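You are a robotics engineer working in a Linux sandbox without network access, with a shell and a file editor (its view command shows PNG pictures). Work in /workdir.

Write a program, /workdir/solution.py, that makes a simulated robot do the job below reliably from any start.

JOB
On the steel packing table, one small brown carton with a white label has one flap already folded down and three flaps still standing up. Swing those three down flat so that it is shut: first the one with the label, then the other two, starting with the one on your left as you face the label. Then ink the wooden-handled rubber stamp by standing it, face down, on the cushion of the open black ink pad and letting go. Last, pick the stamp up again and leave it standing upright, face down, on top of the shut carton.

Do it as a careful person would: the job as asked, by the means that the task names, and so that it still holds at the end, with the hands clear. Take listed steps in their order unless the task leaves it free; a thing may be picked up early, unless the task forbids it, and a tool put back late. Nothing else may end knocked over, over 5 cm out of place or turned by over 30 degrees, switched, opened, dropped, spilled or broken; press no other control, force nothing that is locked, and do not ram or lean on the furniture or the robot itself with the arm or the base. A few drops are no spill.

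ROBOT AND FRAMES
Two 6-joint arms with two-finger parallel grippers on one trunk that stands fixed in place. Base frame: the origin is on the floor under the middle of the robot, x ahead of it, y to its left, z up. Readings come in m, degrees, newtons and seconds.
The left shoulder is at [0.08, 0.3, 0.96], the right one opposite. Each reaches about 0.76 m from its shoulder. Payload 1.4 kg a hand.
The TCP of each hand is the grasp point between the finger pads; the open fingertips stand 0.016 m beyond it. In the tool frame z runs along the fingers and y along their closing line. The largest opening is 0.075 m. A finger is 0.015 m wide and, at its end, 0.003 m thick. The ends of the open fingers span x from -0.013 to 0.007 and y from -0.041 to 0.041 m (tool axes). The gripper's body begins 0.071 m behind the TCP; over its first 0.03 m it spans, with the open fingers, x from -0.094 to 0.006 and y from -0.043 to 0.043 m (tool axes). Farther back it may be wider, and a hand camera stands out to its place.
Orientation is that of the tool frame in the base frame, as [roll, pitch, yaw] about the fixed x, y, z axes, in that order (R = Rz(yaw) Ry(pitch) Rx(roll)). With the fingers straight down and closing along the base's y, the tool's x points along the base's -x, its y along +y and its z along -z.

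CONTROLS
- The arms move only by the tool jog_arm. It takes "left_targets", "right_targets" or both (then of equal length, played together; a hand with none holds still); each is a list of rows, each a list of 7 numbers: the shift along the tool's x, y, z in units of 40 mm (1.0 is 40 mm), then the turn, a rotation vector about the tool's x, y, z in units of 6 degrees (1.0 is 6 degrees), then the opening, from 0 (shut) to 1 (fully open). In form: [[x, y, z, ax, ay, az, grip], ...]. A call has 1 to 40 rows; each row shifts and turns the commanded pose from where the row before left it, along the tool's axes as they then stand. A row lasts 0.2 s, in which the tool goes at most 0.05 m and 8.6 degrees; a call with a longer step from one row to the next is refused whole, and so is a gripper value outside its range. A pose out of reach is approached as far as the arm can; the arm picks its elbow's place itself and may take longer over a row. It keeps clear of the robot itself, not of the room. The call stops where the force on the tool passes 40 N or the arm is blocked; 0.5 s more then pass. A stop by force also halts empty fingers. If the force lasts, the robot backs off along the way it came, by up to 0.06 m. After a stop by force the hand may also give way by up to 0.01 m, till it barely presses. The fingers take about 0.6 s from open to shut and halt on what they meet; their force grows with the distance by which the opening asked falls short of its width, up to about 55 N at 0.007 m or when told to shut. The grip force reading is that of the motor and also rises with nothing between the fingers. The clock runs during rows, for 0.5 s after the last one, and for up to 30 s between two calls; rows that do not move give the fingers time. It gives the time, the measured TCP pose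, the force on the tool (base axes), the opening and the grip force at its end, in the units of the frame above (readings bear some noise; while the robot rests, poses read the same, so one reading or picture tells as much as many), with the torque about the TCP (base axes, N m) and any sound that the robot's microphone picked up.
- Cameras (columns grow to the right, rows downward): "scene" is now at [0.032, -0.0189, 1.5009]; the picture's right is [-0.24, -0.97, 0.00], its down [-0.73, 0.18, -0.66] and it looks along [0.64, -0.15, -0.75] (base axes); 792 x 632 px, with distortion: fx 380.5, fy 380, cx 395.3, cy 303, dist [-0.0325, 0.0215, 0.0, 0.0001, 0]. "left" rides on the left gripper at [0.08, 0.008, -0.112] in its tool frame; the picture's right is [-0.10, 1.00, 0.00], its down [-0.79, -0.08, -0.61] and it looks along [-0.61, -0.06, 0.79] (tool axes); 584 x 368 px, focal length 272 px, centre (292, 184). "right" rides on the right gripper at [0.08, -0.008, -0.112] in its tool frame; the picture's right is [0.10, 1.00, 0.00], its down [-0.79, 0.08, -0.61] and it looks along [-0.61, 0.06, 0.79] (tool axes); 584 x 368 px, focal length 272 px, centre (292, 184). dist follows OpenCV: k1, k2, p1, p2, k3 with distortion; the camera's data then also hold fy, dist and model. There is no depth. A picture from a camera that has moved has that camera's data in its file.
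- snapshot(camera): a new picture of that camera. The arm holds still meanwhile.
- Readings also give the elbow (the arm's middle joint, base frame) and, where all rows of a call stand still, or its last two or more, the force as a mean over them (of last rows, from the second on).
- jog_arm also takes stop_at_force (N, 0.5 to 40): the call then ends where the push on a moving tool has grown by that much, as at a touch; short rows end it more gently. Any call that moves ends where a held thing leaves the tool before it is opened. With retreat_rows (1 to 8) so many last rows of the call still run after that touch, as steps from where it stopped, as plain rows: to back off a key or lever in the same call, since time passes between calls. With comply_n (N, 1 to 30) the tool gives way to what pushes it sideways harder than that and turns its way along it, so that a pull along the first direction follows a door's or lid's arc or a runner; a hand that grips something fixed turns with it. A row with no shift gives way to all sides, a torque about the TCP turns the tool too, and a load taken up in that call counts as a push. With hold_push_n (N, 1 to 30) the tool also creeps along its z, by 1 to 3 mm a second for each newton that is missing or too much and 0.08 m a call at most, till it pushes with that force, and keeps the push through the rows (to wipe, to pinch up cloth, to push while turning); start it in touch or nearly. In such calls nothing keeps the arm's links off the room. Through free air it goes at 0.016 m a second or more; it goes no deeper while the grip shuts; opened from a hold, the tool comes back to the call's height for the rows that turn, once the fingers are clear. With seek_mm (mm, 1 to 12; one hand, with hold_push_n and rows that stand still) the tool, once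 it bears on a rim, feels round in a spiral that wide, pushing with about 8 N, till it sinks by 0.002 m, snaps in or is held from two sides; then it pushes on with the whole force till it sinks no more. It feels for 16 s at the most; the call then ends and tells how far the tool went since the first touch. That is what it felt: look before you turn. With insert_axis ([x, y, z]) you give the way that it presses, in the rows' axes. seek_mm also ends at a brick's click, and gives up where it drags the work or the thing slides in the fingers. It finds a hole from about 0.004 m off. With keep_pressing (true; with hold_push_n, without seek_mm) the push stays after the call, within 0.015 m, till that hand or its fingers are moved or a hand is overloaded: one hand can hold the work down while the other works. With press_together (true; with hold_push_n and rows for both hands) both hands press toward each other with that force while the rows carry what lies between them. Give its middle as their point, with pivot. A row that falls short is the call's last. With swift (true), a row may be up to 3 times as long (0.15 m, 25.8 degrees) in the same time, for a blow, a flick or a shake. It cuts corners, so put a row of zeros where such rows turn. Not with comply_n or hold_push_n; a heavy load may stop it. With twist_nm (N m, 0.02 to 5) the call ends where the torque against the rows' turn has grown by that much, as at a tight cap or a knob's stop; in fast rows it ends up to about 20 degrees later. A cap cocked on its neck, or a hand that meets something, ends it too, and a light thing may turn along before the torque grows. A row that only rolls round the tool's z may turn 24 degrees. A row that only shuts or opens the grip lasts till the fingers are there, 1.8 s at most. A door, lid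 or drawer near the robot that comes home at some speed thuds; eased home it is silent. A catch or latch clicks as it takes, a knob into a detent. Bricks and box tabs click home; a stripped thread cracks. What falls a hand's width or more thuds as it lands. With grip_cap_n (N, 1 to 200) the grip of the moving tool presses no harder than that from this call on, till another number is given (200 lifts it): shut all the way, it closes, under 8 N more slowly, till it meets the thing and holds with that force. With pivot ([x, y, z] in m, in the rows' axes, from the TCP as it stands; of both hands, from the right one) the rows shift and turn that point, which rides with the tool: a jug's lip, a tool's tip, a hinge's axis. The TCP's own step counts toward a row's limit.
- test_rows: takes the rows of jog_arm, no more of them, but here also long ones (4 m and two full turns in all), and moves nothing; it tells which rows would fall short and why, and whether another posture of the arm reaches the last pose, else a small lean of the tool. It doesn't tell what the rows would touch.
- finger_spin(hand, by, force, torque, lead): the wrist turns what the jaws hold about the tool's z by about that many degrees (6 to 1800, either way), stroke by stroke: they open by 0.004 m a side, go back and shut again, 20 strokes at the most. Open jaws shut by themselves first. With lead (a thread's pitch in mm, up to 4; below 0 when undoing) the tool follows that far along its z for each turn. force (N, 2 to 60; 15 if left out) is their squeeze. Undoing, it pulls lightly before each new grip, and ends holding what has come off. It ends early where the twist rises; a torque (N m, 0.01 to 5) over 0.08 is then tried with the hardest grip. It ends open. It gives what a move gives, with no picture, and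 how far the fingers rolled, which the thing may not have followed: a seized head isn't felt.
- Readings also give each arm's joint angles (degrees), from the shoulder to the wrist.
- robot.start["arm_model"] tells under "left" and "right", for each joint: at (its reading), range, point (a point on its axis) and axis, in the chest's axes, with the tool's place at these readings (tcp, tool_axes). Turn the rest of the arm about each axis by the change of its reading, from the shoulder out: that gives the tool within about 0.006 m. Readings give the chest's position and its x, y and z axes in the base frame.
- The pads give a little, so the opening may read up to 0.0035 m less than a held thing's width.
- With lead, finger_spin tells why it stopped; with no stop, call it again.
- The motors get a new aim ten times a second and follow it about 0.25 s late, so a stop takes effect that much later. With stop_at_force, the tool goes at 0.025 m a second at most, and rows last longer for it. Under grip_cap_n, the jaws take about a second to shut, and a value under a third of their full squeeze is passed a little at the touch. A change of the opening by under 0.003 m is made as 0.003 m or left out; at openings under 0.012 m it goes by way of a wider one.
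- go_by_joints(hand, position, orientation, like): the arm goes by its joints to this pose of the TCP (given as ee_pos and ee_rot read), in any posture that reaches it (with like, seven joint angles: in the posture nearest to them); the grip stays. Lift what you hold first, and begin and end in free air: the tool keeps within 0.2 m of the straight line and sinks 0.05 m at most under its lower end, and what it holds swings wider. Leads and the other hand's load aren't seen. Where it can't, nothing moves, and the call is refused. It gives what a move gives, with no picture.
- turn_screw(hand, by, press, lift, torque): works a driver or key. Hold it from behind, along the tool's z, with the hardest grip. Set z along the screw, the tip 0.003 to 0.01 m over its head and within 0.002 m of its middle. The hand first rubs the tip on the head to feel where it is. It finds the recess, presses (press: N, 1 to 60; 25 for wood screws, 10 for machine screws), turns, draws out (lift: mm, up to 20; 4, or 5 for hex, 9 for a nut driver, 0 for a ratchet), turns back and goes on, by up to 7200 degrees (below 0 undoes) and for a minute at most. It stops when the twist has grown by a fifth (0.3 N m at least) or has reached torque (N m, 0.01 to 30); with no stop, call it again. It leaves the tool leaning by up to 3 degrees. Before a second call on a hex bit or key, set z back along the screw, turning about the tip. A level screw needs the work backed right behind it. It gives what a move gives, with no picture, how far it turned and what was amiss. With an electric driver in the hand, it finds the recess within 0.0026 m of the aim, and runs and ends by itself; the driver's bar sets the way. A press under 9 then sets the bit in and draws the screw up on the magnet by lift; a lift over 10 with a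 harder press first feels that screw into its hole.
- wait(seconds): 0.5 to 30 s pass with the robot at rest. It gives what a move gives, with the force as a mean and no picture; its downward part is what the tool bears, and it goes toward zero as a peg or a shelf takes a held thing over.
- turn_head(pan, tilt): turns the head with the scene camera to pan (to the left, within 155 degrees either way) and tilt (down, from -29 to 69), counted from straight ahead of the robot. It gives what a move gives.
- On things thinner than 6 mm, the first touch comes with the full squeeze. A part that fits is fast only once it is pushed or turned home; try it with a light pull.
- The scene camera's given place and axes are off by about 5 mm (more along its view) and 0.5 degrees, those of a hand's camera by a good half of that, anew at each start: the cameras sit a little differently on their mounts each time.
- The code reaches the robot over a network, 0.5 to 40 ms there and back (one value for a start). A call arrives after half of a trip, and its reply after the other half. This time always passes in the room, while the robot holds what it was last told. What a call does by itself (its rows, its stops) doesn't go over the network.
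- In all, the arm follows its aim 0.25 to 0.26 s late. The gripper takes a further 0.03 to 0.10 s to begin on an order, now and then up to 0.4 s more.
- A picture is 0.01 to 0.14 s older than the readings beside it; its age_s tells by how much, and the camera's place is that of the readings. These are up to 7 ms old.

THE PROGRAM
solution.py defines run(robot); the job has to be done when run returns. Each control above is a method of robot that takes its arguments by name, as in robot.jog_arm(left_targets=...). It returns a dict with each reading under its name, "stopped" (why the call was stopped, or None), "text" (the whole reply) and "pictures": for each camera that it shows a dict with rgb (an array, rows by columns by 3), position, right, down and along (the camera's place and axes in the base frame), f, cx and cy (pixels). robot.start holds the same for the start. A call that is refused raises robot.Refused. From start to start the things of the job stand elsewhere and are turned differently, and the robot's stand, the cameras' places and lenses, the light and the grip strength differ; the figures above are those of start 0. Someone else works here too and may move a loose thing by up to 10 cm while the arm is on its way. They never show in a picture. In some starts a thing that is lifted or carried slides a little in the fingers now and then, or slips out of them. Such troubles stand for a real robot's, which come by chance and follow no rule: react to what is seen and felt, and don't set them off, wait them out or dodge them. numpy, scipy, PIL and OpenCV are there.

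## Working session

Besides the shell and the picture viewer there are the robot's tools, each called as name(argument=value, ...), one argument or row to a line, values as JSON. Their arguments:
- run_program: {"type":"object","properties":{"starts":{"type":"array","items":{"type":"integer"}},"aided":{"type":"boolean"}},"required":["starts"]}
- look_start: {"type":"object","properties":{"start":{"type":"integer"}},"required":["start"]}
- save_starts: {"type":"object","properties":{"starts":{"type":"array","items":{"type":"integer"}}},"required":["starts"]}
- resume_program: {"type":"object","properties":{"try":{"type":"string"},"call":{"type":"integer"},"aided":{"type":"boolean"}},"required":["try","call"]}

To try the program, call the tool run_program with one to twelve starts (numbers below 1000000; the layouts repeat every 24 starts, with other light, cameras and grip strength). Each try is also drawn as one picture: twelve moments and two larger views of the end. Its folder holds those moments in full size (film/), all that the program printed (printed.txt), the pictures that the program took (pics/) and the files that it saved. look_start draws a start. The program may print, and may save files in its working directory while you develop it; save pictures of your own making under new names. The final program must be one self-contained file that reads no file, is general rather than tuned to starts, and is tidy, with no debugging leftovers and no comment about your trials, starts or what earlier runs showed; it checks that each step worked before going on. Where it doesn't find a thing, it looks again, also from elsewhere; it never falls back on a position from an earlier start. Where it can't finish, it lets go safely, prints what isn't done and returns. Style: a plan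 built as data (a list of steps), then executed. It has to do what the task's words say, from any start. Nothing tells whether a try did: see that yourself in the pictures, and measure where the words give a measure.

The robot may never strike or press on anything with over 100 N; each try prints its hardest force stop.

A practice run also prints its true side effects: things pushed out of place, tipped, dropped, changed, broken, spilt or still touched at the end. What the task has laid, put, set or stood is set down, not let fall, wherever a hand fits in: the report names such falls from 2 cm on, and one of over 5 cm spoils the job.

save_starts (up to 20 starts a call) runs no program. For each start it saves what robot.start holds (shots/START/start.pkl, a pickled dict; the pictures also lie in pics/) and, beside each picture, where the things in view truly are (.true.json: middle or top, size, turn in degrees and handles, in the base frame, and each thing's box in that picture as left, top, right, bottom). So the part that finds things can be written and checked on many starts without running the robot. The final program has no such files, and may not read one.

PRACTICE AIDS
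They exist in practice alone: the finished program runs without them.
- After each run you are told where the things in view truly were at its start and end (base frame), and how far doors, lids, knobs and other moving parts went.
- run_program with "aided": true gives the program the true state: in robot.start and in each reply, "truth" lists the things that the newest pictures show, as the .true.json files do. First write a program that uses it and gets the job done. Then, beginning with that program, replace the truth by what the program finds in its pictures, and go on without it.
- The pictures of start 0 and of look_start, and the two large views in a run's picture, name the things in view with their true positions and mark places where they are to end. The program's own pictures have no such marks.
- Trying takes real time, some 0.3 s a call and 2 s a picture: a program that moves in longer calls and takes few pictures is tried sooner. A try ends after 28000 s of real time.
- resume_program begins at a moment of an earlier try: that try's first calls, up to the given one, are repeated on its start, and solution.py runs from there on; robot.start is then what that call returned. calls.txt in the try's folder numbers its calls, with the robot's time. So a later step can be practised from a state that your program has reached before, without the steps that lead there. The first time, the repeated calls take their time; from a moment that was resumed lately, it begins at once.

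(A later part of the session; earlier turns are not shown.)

```bash
cd /workdir/dev; cat e_job.py
```

```text
# ---------------------------------------------------------------- the job

HEAD_POSES = [(5, 48), (22, 53), (-15, 53), (5, 40)]        # pan and tilt, in degrees
SKID = 0.005                                                # how far a low hand slides outward as it presses
CLEAR_HEIGHT = 1.08                                         # of a hand over the carton


class Job:
    """What is known of the table, and the deeds and checks of which the plan is made."""

    def __init__(self, robot):
        self.robot = robot
        self.arms = [Arm(robot, side) for side in SIDES]
        self.head = None
        self.overview = None            # the scene view in which the things were last found
        self.carton = self.pad = self.stamp = None
        self.unshut = list(FLAPS)
        self.upright = list(FLAPS)      # the flaps that have not been touched
        self.doubted = []               # places at which a hand's camera found no stamp
        self.alarms = []                # places from which something seemed to have gone
        self.carrier = None             # the arm that holds the stamp
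        self.twist = 0.0                # the held stamp's yaw less that hand's azimuth
        self.slit_seen = False

    # Looking

    def scene(self):
        view = View(self.robot.snapshot(camera="scene")["pictures"]["scene"])
        for arm in self.arms:
            view = view.without(arm.place, hand_shape(arm.opening), arm.balls())
        return view if self.carrier is None else view.without(balls=stamp_balls(self.held_stamp(), 0.014))

    def held_stamp(self):
        arm = self.carrier
        return level(*(put(arm.place, GRASP) - KNOB_Z * UP), arm.aim[3] + self.twist)

    def without_stamp(self, view):
        standing = self.stamp is not None and self.carrier is None
        return view.without(balls=stamp_balls(self.stamp, 0.008)) if standing else view

    def locate(self, everything):
        """Find the things in a new overview; the name of the first that is missing, or None."""
        view = self.overview = self.scene()
        carton = find_carton(view, self.upright, self.carton)
        if carton is None:
            return "carton"
        self.carton = carton
        if not everything:
            return None
        view = view.without(carton, carton_shape(self.upright))
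        pad = find_pad(self.without_stamp(view), self.pad)
        if pad is None:
            return "ink pad"
        self.pad = pad
        if self.carrier is None:
            stamp = find_stamp(view, pad, self.stamp, self.doubted)
            if stamp is None:
                return "stamp"
            self.stamp = stamp
        return None

    def survey(self, everything):
        """Find the carton, or everything, turning the head to look again if need be."""
        for head in HEAD_POSES:
            if head != self.head:
                self.robot.turn_head(pan=head[0], tilt=head[1])
                self.head = head
            missing = self.locate(everything)
            if missing is None:
                return
        raise Trouble(f"the {missing} is not to be seen")

    def watch(self, everything):
        """Make sure that the things still stand where the overview showed them."""
        view = self.scene()
        things = [("carton", view, self.carton, carton_shape(self.upright), brown_edge)]
        if everything:
            view = view.without(self.carton, carton_shape(self.upright))
            things.append(("ink pad", self.without_stamp(view), self.pad, PAD_SHAPE, black_edge))
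            if self.carrier is None:
                things.append(("stamp", view, self.stamp, STAMP_SHAPE, brown_edge))
        for name, view, place, *looks in things:
            false_alarm = any(np.linalg.norm(place[:3] - other[:3]) < 0.005 for other in self.alarms)
            if not false_alarm and view.kept(self.overview, place, *looks) < 0.7:
                self.alarms.append(place)
                raise Trouble(f"the {name} seems to have moved")

    # Going about

    def blocks(self, with_stamp=True):
        blocks = [TABLE, carton_block(self.carton)] + [flap_block(self.carton, name) for name in self.upright]
        if with_stamp and self.stamp is not None and self.carrier is None:
            blocks.append(stamp_block(self.stamp))
        return blocks

    def clear_view(self):
        for arm in self.arms:
            arm.move([make_pose([*arm.aim[:2], max(arm.aim[2], 0.92)], *arm.aim[3:]),
                      arm.reaching(arm.bearing(arm.aim), 0.26, 1.0, 15 * DEG)])
            arm.move([arm.rest])

    def carton_is_found(self):
        self.survey(False)
        return True

    def withdraw(self):
        """Bring the empty hands to rest."""
        for arm in self.arms:
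            if arm is not self.carrier and self.carton is not None and np.linalg.norm(arm.aim - arm.rest) > 0.05:
                arm.travel(arm.rest, self.blocks())

    # The flaps

    def sight_carton(self, arm):
        """Learn from the hand's camera where the hand is beside the open carton."""
        seen, match = arm.look().fit_about(arm.point, self.carton, carton_shape(self.upright), brown_edge,
                                           (16, 10, 6, 3.5, 2))
        shift = put(self.carton, (arm.point - seen[:3]) @ axes_of(seen)) - arm.point
        if match < 0.38 or np.linalg.norm(shift) > 0.045:
            return False
        for other in self.arms:
            other.correct(shift if other is arm else shift * [0.7, 0.7, 0.0])
        return True

    def finger_angle(self, arm, name):
        """The angle at which the fingertips would hold a flap."""
        tip = (put(arm.place, FINGERTIP) - self.carton[:3]) @ axes_of(self.carton) - on_flap(name, 0.0, 0.0, 0.0)
        return np.arctan2(-tip @ FLAPS[name]["out"], tip[2])

    def fold(self, name):
        """Swing a flap down with the tips of the shut fingers."""
        self.survey(False)
        arm, push = choose_push(self.arms, self.carton, name, self.unshut)
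        start = push_start(self.carton, name, *push)
        arm.grip = 0.0
        arm.travel(start, self.blocks() + [flap_block(self.carton, name)], lambda: self.watch(False))
        sighted = len(self.upright) == len(FLAPS) and self.sight_carton(arm)
        arm.settle(start[:3], 0.004)
        end = (75 if name != "label" else 78 if sighted else 60) * DEG
        self.upright = [other for other in self.upright if other != name]
        try:
            arm.move([push_pose(self.carton, name, angle, *push) for angle in np.linspace(-40 * DEG, end, 12)], 0.01)
            if name == "label":
                self.level_label_flap(arm, (100 if sighted else 112) * DEG)
            else:
                arm.sink(push_pose(self.carton, name, 90 * DEG, *push)[2] - 0.025)
        finally:
            arm.move([make_pose([*arm.aim[:2], CLEAR_HEIGHT], *arm.aim[3:])], 0.015)

    def level_label_flap(self, arm, farthest):
        """Nothing stops this flap, so it is eased down till it is seen to lie level."""
        while True:
            self.slit_seen = slit_shows(arm.look(), self.carton, (-0.06, 0.06), 0.03) >= 0.85
            if self.slit_seen or self.finger_angle(arm, "label") > farthest or arm.point[2] - arm.aim[2] > 0.03:
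                return
            arm.move([shifted(arm.aim, -0.003 * UP)], 0.003)

    def flap_is_shut(self, name):
        self.survey(False)
        slit = slit_shows(self.overview, self.carton, (0.015, 0.05) if name == "left" else (-0.05, -0.015), 0.007)
        if name == "label":
            shut = self.slit_seen or slit > 0.7
        else:
            shut = slit < 0.5 and side_flap_angle(self.overview, self.carton, name) >= 83 * DEG
        if shut:
            self.unshut.remove(name)
        return shut

    # The stamp

    def sight_stamp(self, arm, stamp):
        """The stamp as the hand's camera sees it near that place, and its match."""
        return arm.look().fit_about(put(stamp, KNOB_Z * UP), stamp, STAMP_SHAPE, brown_edge, (10, 6, 3.5, 2, 1.3))

    def take_stamp(self, arm, azimuth, tilt):
        """Take the stamp by its knob, led by the hand's camera, and lift it."""
        grasp = grasp_pose(self.stamp, azimuth, tilt)
        arm.grip = 1.0
        arm.travel(backed_off(grasp, STAND_OFF), self.blocks(), lambda: self.watch(True))
        try:
            for distance in (STAND_OFF, 0.03, 0.0):
                pose = backed_off(grasp, distance)
                arm.move([pose], 0.01)
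                arm.settle(pose[:3], 0.003)
                seen, match = self.sight_stamp(arm, self.stamp)
                shift = put(self.stamp, KNOB_Z * UP) - put(seen, KNOB_Z * UP)
                if match < 0.38 or np.linalg.norm(shift) > 0.035:
                    self.doubted.append(self.stamp)
                    raise Trouble("the stamp is not where it was seen")
                arm.correct(shift)
            arm.settle(grasp[:3])
            arm.set_grip(0.0, grip_cap_n=25)
            arm.set_grip(0.0)
            if not 0.02 < arm.opening < 0.036:
                raise Trouble("the fingers missed the knob")
        except Trouble:
            arm.set_grip(1.0)
            arm.move([backed_off(grasp, STAND_OFF)], 0.015)
            raise
        self.carrier, self.twist = arm, seen[3] - azimuth
        arm.load = [(*((centre - grasp[:3]) @ tool_axes(azimuth, tilt)), radius)
                    for *centre, radius in stamp_balls(self.stamp)]
        arm.move([shifted(arm.aim, 0.045 * UP)], 0.01)
        arm.settle(grasp[:3] + 0.045 * UP, 0.008)

    def set_stamp_down(self, place, pose):
        """Stand the held stamp at a place and let go."""
        arm, hover = self.carrier, shifted(pose, HOVER * UP)
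        arm.travel(hover, self.blocks(), lambda: self.watch(place[2] < CARTON_TOP))
        arm.settle(hover[:3], 0.003)
        arm.move([shifted(arm.aim, -0.012 * UP)], 0.005)
        skid = SKID * heading(arm.bearing(pose)) * (place[2] < CARTON_TOP)
        if not arm.sink(pose[2] - 0.03, (pose[:3] - skid)[:2]):
            arm.move([hover], 0.01)
            raise Trouble("the stamp found nothing to stand on")
        self.stamp = level(*self.held_stamp()[:2], place[2], place[3])
        self.carrier, arm.load = None, []
        arm.set_grip(1.0)
        arm.move([backed_off(arm.aim, STAND_OFF)], 0.015)
        self.last_sight = self.sight_stamp(arm, self.stamp)

    def move_stamp(self, goals_at):
        """Stand the stamp at one of the goals that `goals_at` gives for the things as they are found."""
        if self.carrier is not None and self.carrier.opening < 0.018:
            self.carrier.load, self.carrier = [], None
            self.withdraw()
        self.survey(True)
        goals, blocks = goals_at(), self.blocks(with_stamp=False)
        if self.carrier is None:
            grasp = choose_grasp(self.arms, self.stamp, goals, blocks)
            if grasp is None:
                raise Trouble("no hand can bring the stamp there")
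            self.take_stamp(*grasp)
        release = choose_release(self.carrier, self.twist, goals, blocks)
        if release is None:
            raise Trouble("the hand cannot bring the stamp there")
        self.set_stamp_down(*release)

    def ink_stamp(self):
        self.move_stamp(lambda: cushion_goals(self.pad))

    def stamp_is_on_cushion(self):
        self.survey(True)
        return cushion_margin(self.pad, self.stamp) >= -0.001

    def stamp_carton(self):
        self.move_stamp(lambda: carton_goals(self.carton))

    def stamp_is_on_carton(self):
        self.survey(False)
        seen, match = fit_stamp(self.overview, self.stamp, 0.012)
        inside = np.abs((seen[:3] - self.carton[:3]) @ axes_of(self.carton))[:2] < CARTON_HALF
        return match > 0.25 and inside.all()


Step = namedtuple("Step", "title deed check details", defaults=[()])

PLAN = [
    Step("bring the arms out of the view", Job.clear_view, Job.carton_is_found),
    Step("shut the flap with the label", Job.fold, Job.flap_is_shut, ("label",)),
    Step("shut the left flap", Job.fold, Job.flap_is_shut, ("left",)),
    Step("shut the right flap", Job.fold, Job.flap_is_shut, ("right",)),
    Step("stand the stamp on the ink pad's cushion", Job.ink_stamp, Job.stamp_is_on_cushion),
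    Step("stand the stamp on the carton", Job.stamp_carton, Job.stamp_is_on_carton),
]
ATTEMPTS = 5


def carry_out(job, step):
    """Do a step till its check holds; False if it does not after all attempts."""
    for _ in range(ATTEMPTS):
        try:
            try:
                step.deed(job, *step.details)
            finally:
                job.withdraw()
            if step.check(job, *step.details):
                return True
            print(f"{step.title}: the check fails")
        except (Trouble, job.robot.Refused) as trouble:
            print(f"{step.title}: {trouble}")
    return False


def run(robot):
    job = Job(robot)
    for number, step in enumerate(PLAN):
        if not carry_out(job, step):
            print("Not done:", "; ".join(step.title for step in PLAN[number:]))
            return
    print("The carton is shut and the inked stamp stands on it.")
```

```bash
cd /workdir/dev; cat d_geom.py; cat b2_find.py
```

```text
# ---------------------------------------------------------------- ways to handle the things

FINGERTIP = np.array([0.007, 0.0, 0.016])       # the shut fingers' lower corner, tool frame
PUSH_RADIUS = 0.062                             # how far from its hinge a flap is pushed
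GRASP = np.array([-0.005, 0.0, -0.002])         # where the knob's middle lies in the fingers
STAND_OFF = 0.07                                # from how far the open hand comes to the stamp
HOVER = 0.032                                   # how high the stamp is brought over its goal


def flap_block(carton, name):
    corners = flap_corners(name, 0.0)
    low, high = corners.min(axis=0), corners.max(axis=0)
    return Block(put(carton, (low + high) / 2), carton[3], (high - low) / 2 + 0.002)


def carton_block(carton, height=CARTON_TOP - TABLE_Z):
    return Block(put(carton, height / 2 * UP), carton[3], [*CARTON_HALF, height / 2])


def stamp_block(stamp):
    return Block(put(stamp, 0.039 * UP), stamp[3], [*STAMP_HALF, 0.039])


def push_pose(carton, name, angle, along, azimuth, tilt):
    point = put(carton, on_flap(name, angle, PUSH_RADIUS, along))
    return make_pose(point - tool_axes(azimuth, tilt) @ FINGERTIP, azimuth, tilt)


def push_start(carton, name, *push):
    return shifted(push_pose(carton, name, -40 * DEG, *push), 0.015 * turned(carton[3]) @ FLAPS[name]["out"])


def choose_push(arms, carton, name, standing):
    """The arm, the place along the hinge and the hand's direction for swinging a flap down."""
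    others = [flap_block(carton, other) for other in standing if other != name]
    ahead = [carton_block(carton), flap_block(carton, name), *others]
    below = [carton_block(carton, CARTON_HEIGHT - 0.025)]
    inward = -turned(carton[3]) @ FLAPS[name]["out"]
    near = -np.sign(np.cross(inward, UP) @ heading(carton[3]))
    spots = (0.0, 0.015, -0.015, 0.03, -0.03) if name == "label" else near * np.array([0.03, 0.05, 0.065])
    options = []
    for arm in arms:
        for along in spots:
            bearing = arm.bearing(put(carton, on_flap(name, 90 * DEG, PUSH_RADIUS, along)))
            for skew in np.arange(-30, 31, 10) * DEG:
                for tilt in np.arange(35, 71, 5) * DEG:
                    cost = (abs(skew) + abs(tilt - 45 * DEG) + 4 * abs(along)
                            - heading(bearing + skew) @ inward)
                    options.append((cost, arm, along, bearing + skew, tilt))
    for need in (0.022, 0.012, 0.005):
        for _, arm, *push in sorted(options, key=lambda option: option[0]):
            arc = [push_pose(carton, name, angle * DEG, *push) for angle in (-20, 0, 30, 60, 95)]
            if (arm.room([push_start(carton, name, *push)], ahead, 0.0).min() >= need
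                    and arm.room(arc, others, 0.0).min() >= need
                    and arm.room(arc, below, 0.0).min() >= need / 3):
                return arm, push
    raise Trouble(f"no hand reaches the {name} flap")


def grasp_pose(stamp, azimuth, tilt):
    return make_pose(put(stamp, KNOB_Z * UP) - tool_axes(azimuth, tilt) @ GRASP, azimuth, tilt)


SKEWS = np.arange(-80, 81, 5) * DEG             # the hand's azimuth less the arm's bearing


def grasp_costs(arm, stamp, tilt, blocks):
    """How awkward each skew is for taking or leaving the stamp at that place."""
    poses = [grasp_pose(stamp, arm.bearing(stamp) + skew, tilt) for skew in SKEWS]
    poses += [backed_off(pose, STAND_OFF) for pose in poses] + [shifted(pose, HOVER * UP) for pose in poses]
    room = arm.room(poses, blocks, 0.075).reshape(3, -1).min(axis=0)
    return np.where(room > 0.006, np.abs(SKEWS) + 3 * ramp(room, 0.035, 0.005) ** 2, np.inf)


def leaving_costs(arm, tilt, twists, goal, blocks, leeway):
    """How awkward it is to leave the stamp at a goal, for each of its twists in the hand and each skew."""
    askew = np.abs(wrap(twists[:, None] + arm.bearing(goal.place) + SKEWS - goal.place[3], np.pi)) / goal.slack
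    return goal.cost + grasp_costs(arm, goal.place, tilt, blocks) + np.where(askew <= leeway, askew ** 2, np.inf)


def choose_grasp(arms, stamp, goals, blocks):
    """The arm, azimuth and tilt with which the stamp can be taken and brought to one of the goals; or None."""
    best, least = None, np.inf
    for arm in arms:
        azimuths = arm.bearing(stamp) + SKEWS
        for tilt in np.arange(20, 71, 5) * DEG:
            taking = grasp_costs(arm, stamp, tilt, blocks) + 0.5 * abs(tilt - 40 * DEG)
            for goal in goals:
                if taking.min() + goal.cost < least:
                    costs = taking + (leaving_costs(arm, tilt, stamp[3] - azimuths, goal, blocks, 1.0)
                                      + 0.4 * np.abs(SKEWS - SKEWS[:, None])).min(axis=1)
                    if costs.min() < least:
                        best, least = (arm, azimuths[costs.argmin()], tilt), costs.min()
    return best


def choose_release(arm, twist, goals, blocks):
    """The place at which the arm can best leave the stamp that it holds, and its hand's pose there; or None."""
    skew, tilt = arm.aim[3] - arm.bearing(arm.aim), arm.aim[4]
    costs = np.array([leaving_costs(arm, tilt, np.array([twist]), goal, blocks, 1.5)[0] for goal in goals])
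    if not np.isfinite(costs).any():
        return None
    i, j = np.unravel_index((costs + 0.4 * np.abs(SKEWS - skew)).argmin(), costs.shape)
    azimuth = arm.bearing(goals[i].place) + SKEWS[j]
    place = level(*goals[i].place[:3], azimuth + twist)
    return place, grasp_pose(place, azimuth, tilt)


Goal = namedtuple("Goal", "place slack cost")   # slack: how far the stamp's yaw may differ from the place's


def cushion_goals(pad):
    return [Goal(level(*pad[:2], CUSHION_Z, pad[3]), 14 * DEG, 0.0)]


def carton_goals(carton):
    """Places on the left flap, which lies flattest, or else on the right one."""
    return [Goal(level(*put(carton, [-forward, side * 0.045, 0])[:2], CARTON_TOP, carton[3]), np.pi,
                 20 * forward + 0.3 * (side < 0))
            for forward in (0.0, 0.015, 0.03, 0.05) for side in (1, -1)]


# ---------------------------------------------------------------- finding the things

def grid(xs, ys, z, count=14):
    return [[x, y, z] for x in np.linspace(*xs, count) for y in np.linspace(*ys, count)]


def around(place, reach):
    return place[0] - reach, place[0] + reach, place[1] - reach, place[1] + reach


def best_of(fits, least, last=None):
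    """The place with the best match, if that is good enough; an unmoved thing is a little likelier."""
    def rate(fit):
        return fit[1] + 0.05 * (last is not None and np.linalg.norm(fit[0][:3] - last[:3]) < 0.01)

    best = max(fits, key=rate, default=None)
    return best[0] if best and rate(best) >= least else None


def is_brown(colour):
    return (colour[..., 1] > 0.27) & (colour[..., 1] < 1.05)


def label_contrast(view, carton):
    """How much darker the row of print on the standing flap is than the bare card."""
    rows = [view.lightness(carton, on_flap("label", 0.0, radius, np.linspace(-0.07, 0.07, 60)), 25)
            for radius in np.arange(0.02, 0.076, 0.004)]
    return np.nan_to_num(np.median(rows) - np.min(rows[5:]))


def find_carton(view, standing, last):
    shape = carton_shape(standing)
    x = CARTON_HALF[0]
    front = [[-x, across, z] for across in (-0.07, 0, 0.07) for z in (0.02, 0.1, 0.18)]
    table = [[-x - 0.05, across, 0] for across in (-0.07, 0, 0.07)]
    near_rim = on_flap("label", 0.0, FLAPS["label"]["length"] * ("label" in standing), np.array([-0.075, 0.075]))
    rims = [near_rim, np.array([[x, -0.06, CARTON_HEIGHT], [x, 0.06, CARTON_HEIGHT]])]

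    def likely(places):
        return (view.shows(places, front, is_brown) > 0.7) & (view.shows(places, table, is_brown) < 0.7)

    def fit(guess):
        place, match = view.fit(guess, [0.007, 0.007, 0, 3 * DEG, 0, 0], shape, brown_edge,
                                (4.0, 3.0, 2.0, 1.3), rims, tries=4)
        if last is None:
            match -= 0.2 * ramp(label_contrast(view, place), 0.15, 0.03)
        return place, match

    region, yaw = (CARTON_AREA, 0.0) if last is None else (around(last, 0.12), last[3])
    stances = [level(0, 0, TABLE_Z, yaw + turn) for turn in np.arange(-30, 31, 5) * DEG]
    guesses = view.sweep(region, 0.008, stances, shape, brown_edge, 3.0, likely, 4)
    return best_of([fit(guess) for guess in guesses + ([] if last is None else [last])], 0.3, last)


def find_pad(view, last):
    face = grid((-0.04, 0.04), (-0.02, 0.09), 0.01, 4)
    dark = np.median(view.colours[..., 0]) - 0.2

    def likely(places):
        return view.shows(places, face, lambda colour: (colour[..., 0] < dark) & (colour[..., 1] < 0.35)) > 0.7

    def mottle(place, y, z):
        points = grid((-0.038, 0.038), (y - 0.016, y + 0.016), z, 20)
        return np.nan_to_num(min(view.lightness(place, points, 97) - view.lightness(place, points, 50), 0.2), nan=0.1)

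    def fit(guess):
        """The lid is told from the cushion by its flatness and by its smudges."""
        place, match = view.fit(guess, [0.005, 0.005, 0, 4 * DEG, 0, 0], PAD_SHAPE, black_edge, (2.5, 1.8, 1.3))
        return place, match + mottle(place, 2 * TRAY_HALF[1], 0.003) - mottle(place, 0.0, CUSHION_Z - TABLE_Z)

    stances = [level(0, 0, TABLE_Z, yaw) for yaw in np.arange(0, 360, 10) * DEG]
    for region in ([] if last is None else [around(last, 0.15)]) + [WORK_AREA]:
        guesses = view.sweep(region, 0.006, stances, PAD_SHAPE, black_edge, 2.5, likely)
        fits = [fit(guess) for guess in guesses + ([] if last is None else [last])]
        fits += [fit(level(*put(place, [0, 2 * TRAY_HALF[1], 0]), wrap(place[3] + np.pi))) for place, _ in fits]
        pad = best_of(fits, 0.45, last)
        if pad is not None:
            return pad
    return None


def fit_stamp(view, guess, spread):
    return view.fit(guess, [spread, spread, 0, 8 * DEG, 0, 0], STAMP_SHAPE, brown_edge,
                    (max(2.0, 350 * spread), 2.0, 1.5, 1.1), tries=3)


def find_stamp(view, pad, last, doubted):
    """The stamp standing on the table or on the cushion."""
    wood = [[0, 0, KNOB_Z], [0.018, 0, 0.016], [-0.018, 0, 0.016], [0, 0, 0.04]]
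    ground = [0.05 * heading(angle) for angle in np.arange(0, 360, 30) * DEG]

    def fit(guess):
        over_cushion = cushion_margin(pad, guess) > -0.025
        place, match = fit_stamp(view, level(*guess[:2], CUSHION_Z if over_cushion else TABLE_Z, guess[3]), 0.005)
        misses = sum(np.linalg.norm(place[:2] - other[:2]) < 0.015 for other in doubted)
        return place, match - 0.15 * view.shows(place[None], ground, is_brown)[0] - 0.06 * misses

    stances = [level(0, 0, TABLE_Z if last is None else last[2], yaw) for yaw in np.arange(0, 180, 15) * DEG]
    for region in ([] if last is None else [around(last, 0.12)]) + [WORK_AREA]:
        guesses = view.sweep(region, 0.004, stances, STAMP_SHAPE, brown_edge, 2.0,
                             lambda places: view.shows(places, wood, is_brown) > 0.7, 6)
        stamp = best_of([fit(guess) for guess in guesses + ([] if last is None else [last])], 0.36, last)
        if stamp is not None:
            return stamp
    return None


def cushion_margin(pad, stamp):
    """How far the stamp's face keeps inside the cushion's edges."""
    corners = (put(stamp, slab(FACE_HALF, 0.0, 0.0)) - pad[:3]) @ axes_of(pad)
    return (CUSHION_HALF - np.abs(corners[:, :2])).min()


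def slit_shows(view, carton, span, doubt):
    """Whether the black line shows that opens between the label flap and the back flap as they lie level.

    It is looked for over that span across the carton, up to `doubt` from where it is expected."""
    share = np.linspace(0.0, 1.0, 50)
    points = put(carton, [[0.0, y, CARTON_HEIGHT] for y in np.linspace(*span, len(share))])
    scale = view.focal[1] / np.linalg.norm(points.mean(axis=0) - view.place)
    kernel = np.ones((int(0.011 * scale) * 2 + 1, 1), np.uint8)
    black = cv2.morphologyEx(view.colours[..., 0], cv2.MORPH_BLACKHAT, kernel)
    black = cv2.dilate(black, np.ones((2, 1), np.uint8))
    shifts = np.arange(-doubt * scale, doubt * scale, 0.7)
    lines = np.array([a + (b - a) * share for a in shifts for b in shifts if abs(a - b) < 0.8 * doubt * scale])
    pixels = view.project(points) + lines[..., None] * [0, 1]
    seen = view.read(view.open, pixels, cv2.BORDER_CONSTANT)
    hits = ((view.read(black, pixels) > 0.25) * seen).sum(axis=1)
    return (hits / np.maximum(seen.sum(axis=1), 0.6 * len(share))).max()


def side_flap_angle(view, carton, name):
    """How far a side flap is folded, by its rear edge."""
    rear = FLAPS[name]["half"] * np.cross(UP, FLAPS[name]["out"])[0]

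    def match(angle):
        line = on_flap(name, angle, np.array([0.02, 0.085]), rear)
        return view.match(carton[None], view.outline(carton, [], 40, [line]), any_edge, 1.3)[0]

    return max(np.arange(40, 95) * DEG, key=match)
```

```bash
cd /workdir/dev; cat b_vision.py; cat spy.py; cat build.sh; cat brief.sh
```

```text
# ---------------------------------------------------------------- shapes
# A thing's place is [x, y, z, yaw, pitch, roll]; its shape is a list of convex parts.

def axes_of(place):
    return Rotation.from_euler("ZYX", np.asarray(place)[..., 3:]).as_matrix()


def put(place, points):
    return np.asarray(points) @ axes_of(place).T + place[:3]


def level(x, y, z, yaw):
    return np.array([x, y, z, yaw, 0.0, 0.0])


def slab(half, low, high, y=0.0):
    return np.array([[a * half[0], y + b * half[1], z]
                     for a in (-1, 1) for b in (-1, 1) for z in (low, high)])


def lathe(*rings):
    return np.array([radius * heading(a) + z * UP for z, radius in rings for a in np.arange(0, 360, 15) * DEG])


STAMP_SHAPE = [
    np.vstack([slab(FACE_HALF, 0.0, 0.004), slab((0.031, 0.0142), 0.0055, 0.0145),
               slab((0.0292, 0.016), 0.0055, 0.0145), slab((0.0292, 0.0142), 0.004, 0.016)]),
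    lathe((0.016, 0.009), (0.035, 0.0067)),
    lathe((0.035, 0.0067), (0.0585, 0.0158), (0.0665, 0.0156), (0.0718, 0.0128), (0.078, 0.0)),
]
PAD_SHAPE = [slab(TRAY_HALF, 0.0, 0.016), slab(TRAY_HALF, 0.0, 0.005, 2 * TRAY_HALF[1])]

# Each flap: the way from the carton's middle to its hinge (carton frame: x away from the label,
# y to the left as one faces it), the hinge's distance and height, half its width, its length.
FLAPS = {
    "label": dict(out=(-1, 0, 0), offset=0.099, height=0.199, half=0.088, length=0.094),
    "left": dict(out=(0, 1, 0), offset=0.090, height=0.202, half=0.095, length=0.090),
    "right": dict(out=(0, -1, 0), offset=0.090, height=0.202, half=0.095, length=0.090),
}


def on_flap(name, angle, radius, along):
    """Points of a flap in the carton's frame; at angle 0 it stands, at 90 degrees it is shut."""
    flap = FLAPS[name]
    out = np.array(flap["out"], float)
    radius, along = np.asarray(radius)[..., None], np.asarray(along)[..., None]
    return ((flap["offset"] - radius * np.sin(angle)) * out
            + (flap["height"] + radius * np.cos(angle)) * UP + along * np.cross(UP, out))


def flap_corners(name, angle):
    flap = FLAPS[name]
    return on_flap(name, angle, flap["length"] * np.array([0, 1, 1, 0]), flap["half"] * np.array([-1, -1, 1, 1]))


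def hand_shape(opening):
    """The fingers' tips and roots, then the gripper's body, in the tool frame."""
    def cut(z, back, thickness):
        return [[x, opening / 2 + y, z] for x in (back, 0.0066) for y in (0.0, thickness)]

    tip = np.array(cut(0.0152, -0.0077, 0.003) + cut(0.0, -0.0162, 0.0044))
    root = np.array(cut(0.0, -0.0162, 0.0044) + cut(-0.066, -0.061, 0.0255))
    body = slab((0.051, 0.055), -0.14, -0.066) - [0.043, 0.0, 0.0]
    return [tip, tip * [1, -1, 1], root, root * [1, -1, 1], body]


def stamp_balls(place, margin=0.0):
    """Balls (x, y, z, radius) round the stamp."""
    centres = [[-0.018, 0, 0.012], [0.018, 0, 0.012], [0, 0, 0.012], [0, 0, 0.037], [0, 0, KNOB_Z]]
    return [(*centre, 0.018 + margin) for centre in put(place, centres)]


def carton_shape(standing):
    """The carton with those flaps standing."""
    return [slab(CARTON_HALF, 0.0, CARTON_HEIGHT)] + [flap_corners(name, 0.0) for name in standing]


# ---------------------------------------------------------------- seeing

def ramp(value, low, high):
    return np.clip((value - low) / (high - low), 0.0, 1.0)


def colour_step(a, b):
    """How unlike two colours (lightness, warmth, redness) are."""
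    return np.linalg.norm((a - b) * np.float32([0.6, 1.0, 2.0]), axis=-1)


def any_edge(inside, outside, ahead, behind):
    step = np.maximum(colour_step(inside, outside) - 0.7 * colour_step(ahead, behind), 0.0)
    return step / (step + 0.12)


def brown_edge(inside, outside, ahead, behind):
    """The rim of wood or card."""
    brown = ramp(inside[..., 1], 0.15, 0.4) * ramp(inside[..., 1] - outside[..., 1], -0.3, 0.0)
    return any_edge(inside, outside, ahead, behind) * (0.25 + 0.75 * brown)


def black_edge(inside, outside, ahead, behind):
    """The rim of a black thing on a lighter ground."""
    step = np.maximum(outside[..., 0] - inside[..., 0] - 0.7 * np.abs(ahead - behind)[..., 0], 0.0)
    return step / (step + 0.2) * ramp(inside[..., 1], 0.5, 0.3)


class View:
    """A picture with its camera; shapes are found by laying their outlines over it."""

    def __init__(self, picture):
        light = np.log(picture["rgb"].astype(np.float32) + 12)
        red, green, blue = np.moveaxis(light, -1, 0)
        tints = [tint - np.float32(np.percentile(tint, 20)) for tint in (red - blue, red - green)]
        self.colours = np.dstack([light.mean(-1), *tints])
        self.blurred = {}
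        self.open = np.ones(red.shape, np.float32)
        self.place = np.array(picture["position"])
        self.axes = np.array([picture["right"], picture["down"], picture["along"]])
        self.focal = np.array([picture["f"], picture.get("fy", picture["f"])])
        self.centre = np.array([picture["cx"], picture["cy"]])
        self.k1, self.k2 = picture.get("dist", (0.0, 0.0))[:2]
        self.random = np.random.default_rng(0)

    def project(self, points):
        local = (points - self.place) @ self.axes.T
        flat = local[..., :2] / np.maximum(local[..., 2:], 0.01)
        r2 = np.minimum((flat ** 2).sum(-1, keepdims=True), 3.0)
        return flat * (1 + self.k1 * r2 + self.k2 * r2 ** 2) * self.focal + self.centre

    @staticmethod
    def read(image, pixels, border=cv2.BORDER_REPLICATE):
        grid = pixels.reshape(-1, pixels.shape[-2], 2).astype(np.float32)
        return cv2.remap(image, grid, None, cv2.INTER_LINEAR, borderMode=border).reshape(
            pixels.shape[:-1] + image.shape[2:])

    def colour(self, pixels, blur=0.6):
        if blur not in self.blurred:
            self.blurred[blur] = cv2.GaussianBlur(self.colours, (0, 0), blur)
        return self.read(self.blurred[blur], pixels)

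    def without(self, place=None, shape=(), balls=()):
        """This view less what lies behind that shape and those balls (x, y, z, radius)."""
        view = copy.copy(self)
        view.open = self.open.copy()
        for part in shape:
            hull = cv2.convexHull(np.round(self.project(put(place, part))).astype(np.int32))
            cv2.fillConvexPoly(view.open, hull, 0.0)
            cv2.polylines(view.open, [hull], True, 0.0, 4)
        for *centre, radius in balls:
            depth = (centre - self.place) @ self.axes[2]
            if depth > radius:
                pixel = tuple(int(v) for v in self.project(np.array(centre)))
                cv2.circle(view.open, pixel, int(self.focal[0] * radius / depth), 0.0, -1)
        return view

    def trace(self, corners, pixels, count):
        """Evenly spread points on a line through the corners, with its normals in the picture."""
        sides = np.diff(pixels, axis=0)
        lengths = np.linalg.norm(sides, axis=1) + 1e-9
        ends = np.cumsum(lengths)
        marks = (np.arange(count) + 0.5) * ends[-1] / count
        i = np.searchsorted(ends, marks)
        share = (1 - (ends[i] - marks) / lengths[i])[:, None]
        normals = (sides / lengths[:, None])[i, ::-1] * [1, -1]
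        return corners[i] + share * (corners[i + 1] - corners[i]), normals

    def outline(self, place, shape, count=100, lines=()):
        """Points (in the thing's frame) on its silhouette and on `lines`, with outward normals."""
        rims = []
        for part in shape:
            pixels = self.project(put(place, part))
            order = cv2.convexHull(pixels.astype(np.float32), returnPoints=False)[:, 0]
            order = np.r_[order, order[0]]
            rims.append((part[order], pixels[order]))
        rims += [(line, self.project(put(place, line))) for line in lines]
        lengths = np.array([np.linalg.norm(np.diff(pixels, axis=0), axis=1).sum() for _, pixels in rims])
        found = []
        for k, (corners, pixels) in enumerate(rims):
            points, normals = self.trace(corners, pixels, int(count * lengths[k] / lengths.sum()) + 1)
            beyond = self.project(put(place, points)) + 1.2 * normals
            free = np.ones(len(points), bool)
            for j, (_, other) in enumerate(rims[:len(shape)] if k < len(shape) else []):
                if j != k:
                    outward = np.diff(other, axis=0)[:, ::-1] * [1, -1]
                    free &= (((beyond[:, None] - other[:-1]) * outward).sum(-1) > 0).any(axis=1)
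            found.append((points[free], normals[free]))
        return [np.vstack(column) for column in zip(*found)]

    def merits(self, places, outline, edge, width):
        """For each place and point of the outline: how well an edge shows there, and if it is in view."""
        points, normals = outline
        pixels = self.project(points @ axes_of(places).transpose(0, 2, 1) + places[:, None, :3])
        across, along = width * normals, width * normals[:, ::-1] * [1, -1]
        merit = edge(*(self.colour(pixels + way, width / 2) for way in (-across, across, along, -along)))
        return merit, self.read(self.open, pixels, cv2.BORDER_CONSTANT)

    def match(self, places, outline, edge, width):
        """For each place, how well the picture shows the outline there (0 to 1)."""
        merit, seen = self.merits(places, outline, edge, width)
        return (merit * seen + 0.3 * (1 - seen)).mean(axis=1)

    def fit(self, guess, spread, shape, edge, widths=(3.0, 2.0, 1.3), lines=(), tries=2):
        """The best place for a shape about `spread` from a guess, and its match."""
        spread = np.array(spread, float)
        free = spread > 0

        def rate(places, outline, width):
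            doubt = 0.003 * (((places - guess)[:, free] / spread[free]) ** 2).sum(axis=1)
            return self.match(places, outline, edge, width) - doubt

        def climb(best, reach, widths):
            cover = np.diag((reach * spread[free]) ** 2)
            for width in widths:
                outline = self.outline(best, shape, 160, lines)
                for _ in range(6):
                    places = np.tile(best, (200, 1))
                    places[1:, free] = self.random.multivariate_normal(best[free], cover, 199)
                    elite = places[np.argsort(-rate(places, outline, width))[:20]]
                    moves = (elite - best)[:, free]
                    cover = 0.25 * cover + 0.75 * moves.T @ moves / len(moves)
                    best = elite[:8].mean(axis=0)
                cover = cover + np.diag((0.1 * spread[free]) ** 2)
            return rate(best[None], self.outline(best, shape, 320, lines), widths[-1])[0], best

        found = [climb(np.array(guess, float), 1.0, widths[k % 2:]) for k in range(tries)]
        if free[:3].all():
            best = max(found, key=lambda item: item[0])[1]
            depth = np.r_[best[:3] - self.place, 0, 0, 0]
            found += [climb(best + share * depth, 0.2, widths[-3:]) for share in (-0.05, 0.0, 0.05)]
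        best = max(found, key=lambda item: item[0])[1]
        return best, self.match(best[None], self.outline(best, shape, 320, lines), edge, widths[-1])[0]

    def fit_about(self, pivot, guess, shape, edge, widths):
        """Like fit, for a hand's camera, which errs by shifts and by turns about a point near the hand."""
        local = (pivot - guess[:3]) @ axes_of(guess)
        spread = [0.014, 0.014, 0.014, 5 * DEG, 3.5 * DEG, 3.5 * DEG]
        place, match = self.fit(np.r_[pivot, guess[3:]], spread, [part - local for part in shape],
                                edge, widths, tries=4)
        return np.r_[put(place, -local), place[3:]], match

    def sweep(self, region, step, stances, shape, edge, width, likely, keep=4):
        """The best few places apart from each other in a region (x and y ranges) of the table.

        `stances` are places at the origin; `likely` picks the spots worth trying."""
        tile = np.arange(-0.06 + step / 2, 0.06, step)
        tile = np.array([[x, y, 0, 0, 0, 0] for x in tile for y in tile])
        found = []
        for x in np.arange(region[0] + 0.06, region[1] + 0.06, 0.12):
            for y in np.arange(region[2] + 0.06, region[3] + 0.06, 0.12):
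                for stance in stances:
                    places = tile + stance + [x, y, 0, 0, 0, 0]
                    places = places[likely(places)]
                    if len(places):
                        outline = self.outline(places.mean(axis=0), shape, 70)
                        merit = self.match(places, outline, edge, width)
                        found.append((merit.max(), places[merit.argmax()]))
        best = []
        for _, place in sorted(found, key=lambda item: -item[0]):
            if len(best) < keep and all(np.linalg.norm(place[:2] - other[:2]) > 0.02 for other in best):
                best.append(place)
        return best

    def sample(self, places, points):
        """For each place, the colours at the thing's points, and which of them are in view."""
        pixels = self.project(np.array(points) @ axes_of(places).transpose(0, 2, 1) + places[:, None, :3])
        return self.colour(pixels), self.read(self.open, pixels, cv2.BORDER_CONSTANT)

    def shows(self, places, points, test):
        """For each place, the share of the thing's points whose colour passes the test."""
        colours, seen = self.sample(places, points)
        return (test(colours) * seen).sum(axis=1) / np.maximum(seen.sum(axis=1), 0.3 * len(points))

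    def lightness(self, place, points, percentile):
        colours, seen = self.sample(place[None], points)
        return np.percentile(colours[seen > 0.5, 0], percentile) if seen.sum() > 5 else np.nan

    def kept(self, earlier, place, shape, edge):
        """The share of a thing's edges that still show where an earlier view showed them."""
        outline = self.outline(place, shape, 300)
        before, was_seen = earlier.merits(place[None], outline, edge, 2.0)
        now, seen = self.merits(place[None], outline, edge, 2.0)
        weight = before * was_seen * (0.12 + 0.88 * seen)
        return 1 - (weight * seen * (now < 0.5 * before)).sum() / max(weight.sum(), 1.0)


# ======== dev wrapper
import pickle, builtins, sys, time, traceback
LOG = []
OUT = open("out.txt", "w")
def dbg(*a): builtins.print(*a, file=OUT, flush=True)
def print(*a): dbg("PRINT", *a); builtins.print(*a)
T = {}; J = {}
def mm(v): return (np.asarray(v) * 1000).round().astype(int)
def t_carton():
    b = T.get('printed parcel carton'); return b and level(*b['centre'][:2], 0.8, (b['yaw'] + 90) * DEG)
def t_stamp():
    t = T.get('rubber stamp'); return t and level(*t['centre'][:2], t['centre'][2] - 0.039, t['yaw'] * DEG)
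def t_pad():
    if 'ink pad/top' in T: t = T['ink pad/top']; return level(*t['top'][:2], 0.8, t['yaw'] * DEG)
    if 'ink pad' in T:
        t = T['ink pad']; y = t['yaw'] * DEG; c = np.array(t['centre']) - 0.036 * heading(y + np.pi / 2); return level(*c[:2], 0.8, y)
def t_flaps(): return [T.get("printed parcel carton %s flap" % n, {}).get("now") for n in ("front", "left", "right")]
def err(p, t, period=2 * np.pi):
    if p is None: return "NONE"
    if t is None: return str(p.round(3))
    return "%s %.0f" % (mm(p[:3] - t[:3]), wrap(p[3] - t[3], period) / DEG)
def callers():
    f = sys._getframe(2); o = []
    while f and len(o) < 6:
        if f.f_code.co_name not in ("<lambda>", "w", "call", "scene", "look", "carry_out", "run", "real_run", "job"): o.append(f.f_code.co_name)
        f = f.f_back
    return o
class Spy:
    def __init__(self, robot):
        self.r = robot; self.start = robot.start; self.last = robot.start; self.Refused = robot.Refused; self.n = 0; self.take(robot.start)
    def take(self, r):
        for t in r.get("truth", []):
            k = t["name"] + ("/top" if "top" in t else ""); old = T.get(k)
            if old and k in ("rubber stamp", "ink pad", "printed parcel carton"):
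                d = np.array(t["centre"]) - old["centre"]
                if np.linalg.norm(d) > 0.012 and not (k == "rubber stamp" and J.get("job") and J["job"].carrier):
                    dbg("  !!! moved", k, mm(d), "yaw", old["yaw"], t["yaw"], "tilt", t.get("tilt"), "call", self.n)
            T[k] = t
        if "time_s" in r: self.last = r
        if r.get("stopped"): dbg("  !!! stopped call", self.n, r["stopped"], "|", r["text"][:300].replace("\n", " "))
        return r
    def __getattr__(self, n):
        def call(**k):
            r = getattr(self.r, n)(**k); self.n += 1; self.take(r)
            if n == "snapshot":
                job = J.get("job"); who = callers()
                LOG.append(dict(label=who[0], who=who, call=self.n, cam=k["camera"], jpg=cv2.imencode(".png", r["pictures"][k["camera"]]["rgb"])[1],
                                pic={a: b for a, b in r["pictures"][k["camera"]].items() if a != "rgb"}, truth=dict(T),
                                read={a: v for a, v in self.last.items() if a not in ("pictures", "truth", "text", "arm_model")},
                                state=job and dict(carton=job.carton, pad=job.pad, stamp=job.stamp, upright=list(job.upright), twist=job.twist, carrier=job.carrier and job.carrier.side,
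                                                   arms=[dict(offset=a.offset, aim=a.aim, shift=a.camera_shift) for a in job.arms])))
            return r
        return call
def after(owner, name, say):
    f = owner[name] if isinstance(owner, dict) else getattr(owner, name)
    def w(*a, **k):
        t0 = time.time(); r = f(*a, **k)
        try: s = say(r, *a, **k)
        except Exception as e: s = "dbg error %r" % e
        if s: dbg("  [%d]" % J["spy"].n, name, s, *(["(%.0fs)" % (time.time() - t0)] if time.time() - t0 > 3 else []))
        return r
    if isinstance(owner, dict): owner[name] = w
    else: setattr(owner, name, w)
G = globals()
def rel(arm):
    t = T.get("rubber stamp")
    if not t: return ""
    return "knob-read(tool) %s yaw %.0f tilt %s open %.4f lag %s" % (mm((put(t_stamp(), KNOB_Z * UP) - arm.point + arm.offset) @ arm.axes), t["yaw"], t.get("tilt"), arm.opening, mm(arm.point - arm.aim[:3]))
def t_margin():
    return "true margin %.0f" % (1000 * cushion_margin(t_pad(), t_stamp())) if T else ""
after(G, "best_of", lambda r, fits, least, last=None: "%s" % sorted([round(float(f[1]), 2) for f in fits])[::-1][:4])
after(G, "find_carton", lambda r, *a: err(r, t_carton()) + " flaps %s" % t_flaps())
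after(G, "find_pad", lambda r, *a: err(r, t_pad()))
after(G, "find_stamp", lambda r, v, pad, *a: err(r, t_stamp(), np.pi) + (" margin %.0f " % (1000 * cushion_margin(pad, r)) + t_margin() if r is not None and r[2] > .81 else ""))
after(G, "choose_push", lambda r, a, c, n, s: "%s %s %s %s" % (n, r[0].side, mm(r[1][0]), np.round(np.array(r[1][1:]) / DEG)))
after(G, "choose_grasp", lambda r, a, s, *b: r and "%s skew %.0f tilt %.0f" % (r[0].side, (r[1] - r[0].bearing(s)) / DEG, r[2] / DEG))
after(G, "choose_release", lambda r, a, t, g, b: r and "%s skew %.0f askew %.0f" % (r[0][:3].round(3), (r[1][3] - a.bearing(r[0])) / DEG, wrap(r[0][3] - g[0].place[3], np.pi) / DEG))
after(G, "slit_shows", lambda r, v, c, span, d: "%.2f %s %s" % (r, span, t_flaps()) + (" finger %s" % [round(J["job"].finger_angle(a, "label") / DEG) for a in J["job"].arms if np.linalg.norm(a.aim - a.rest) > .1] if d > .02 else ""))
after(G, "side_flap_angle", lambda r, *a: "%.0f" % (r / DEG))
after(G, "fit_stamp", lambda r, v, g, s: s > .01 and "m %.2f moved %s err %s rel.pad %s" % (r[1], err(r[0], g, np.pi), err(r[0], t_stamp(), np.pi), T and mm((r[0] - J["job"].pad - t_stamp() + t_pad())[:2])))
after(View, "kept", lambda r, v, e, p, s, edge: r < 0.9 and "%.2f %s" % (r, "pad" if s is PAD_SHAPE else "stamp" if s is STAMP_SHAPE else "carton"))
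after(View, "fit_about", lambda r, v, p, g, s, *a: "m %.2f shift %s turn %s" % (r[1], mm(put(r[0], (p - g[:3]) @ axes_of(g)) - p), np.round(wrap(r[0][3:] - g[3:]) / DEG)))
after(Arm, "correct", lambda r, a, s: "%s %s -> %s" % (a.side, mm(s), mm(a.offset)))
after(Arm, "set_grip", lambda r, a, g, **k: not k and "%s %s" % (g, rel(a)))
def touch_pics(a):
    J["spy"].snapshot(camera="scene"); J["spy"].snapshot(camera=a.side); return ""
after(Arm, "sink", lambda r, a, f, spot=None: (touch_pics(a) + "off %s " % mm(a.point[:2] - spot) if a.load else "") + "%s z %.3f %s" % (r, a.point[2], t_flaps() if not a.load else rel(a) + " " + t_margin()))
after(Job, "take_stamp", lambda r, j, a, *b: rel(a))
after(Job, "set_stamp_down", lambda r, j, *b: T and "%s tilt %s aimed %s %s" % (t_stamp().round(3), T["rubber stamp"]["tilt"], mm(t_stamp()[:2] - (t_pad()[:2] if b[0][2] < .9 else b[0][:2] - j.carton[:2] + t_carton()[:2])), t_margin() if b[0][2] < .9 else ""))
real_run = run
def run(robot):
    J["spy"] = Spy(robot); t0 = time.time()
    init = Job.__init__
    def w(self, r): init(self, r); J["job"] = self
    Job.__init__ = w
    try: real_run(J["spy"])
    except Exception: dbg(traceback.format_exc()); raise
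    finally:
        dbg("END", t_flaps(), T and (T["rubber stamp"]["centre"], T["rubber stamp"]["tilt"]), "calls", J["spy"].n, "real %.0f s" % (time.time() - t0))
        pickle.dump(LOG, open("log.pkl", "wb"))
#!/bin/bash
cd /workdir/dev
cat a_head.py b_vision.py b2_find.py c_arm.py d_geom.py e_job.py > ../solution.py
[ "$1" = dev ] && cat spy.py >> ../solution.py
python -c "compile(open('../solution.py').read(),'s','exec')" && wc -l ../solution.py
#!/bin/bash
for d in /workdir/runs/$1; do echo "== $(basename $d)"; grep -E "kept 0.[0-7]|!!!|PRINT [^T]|choose_grasp|set_stamp_down|find_stamp.*margin|fit_stamp|END|sink.*off|Trace" $d/out.txt | sed -E 's/knob-read.*tilt/tilt/; s/open 0.[0-9]* //; s/set_stamp_down \[[^]]*\]/down/; s/ \([0-9]+s\)//; s/true margin -[0-9]+//; s/^ +//' | cut -c1-150 | awk -F'] ' '{k=$2; if (k!=p || $0 ~ /PRINT|END/) print; p=k}' | tr '\n' ';' ; echo; done
```

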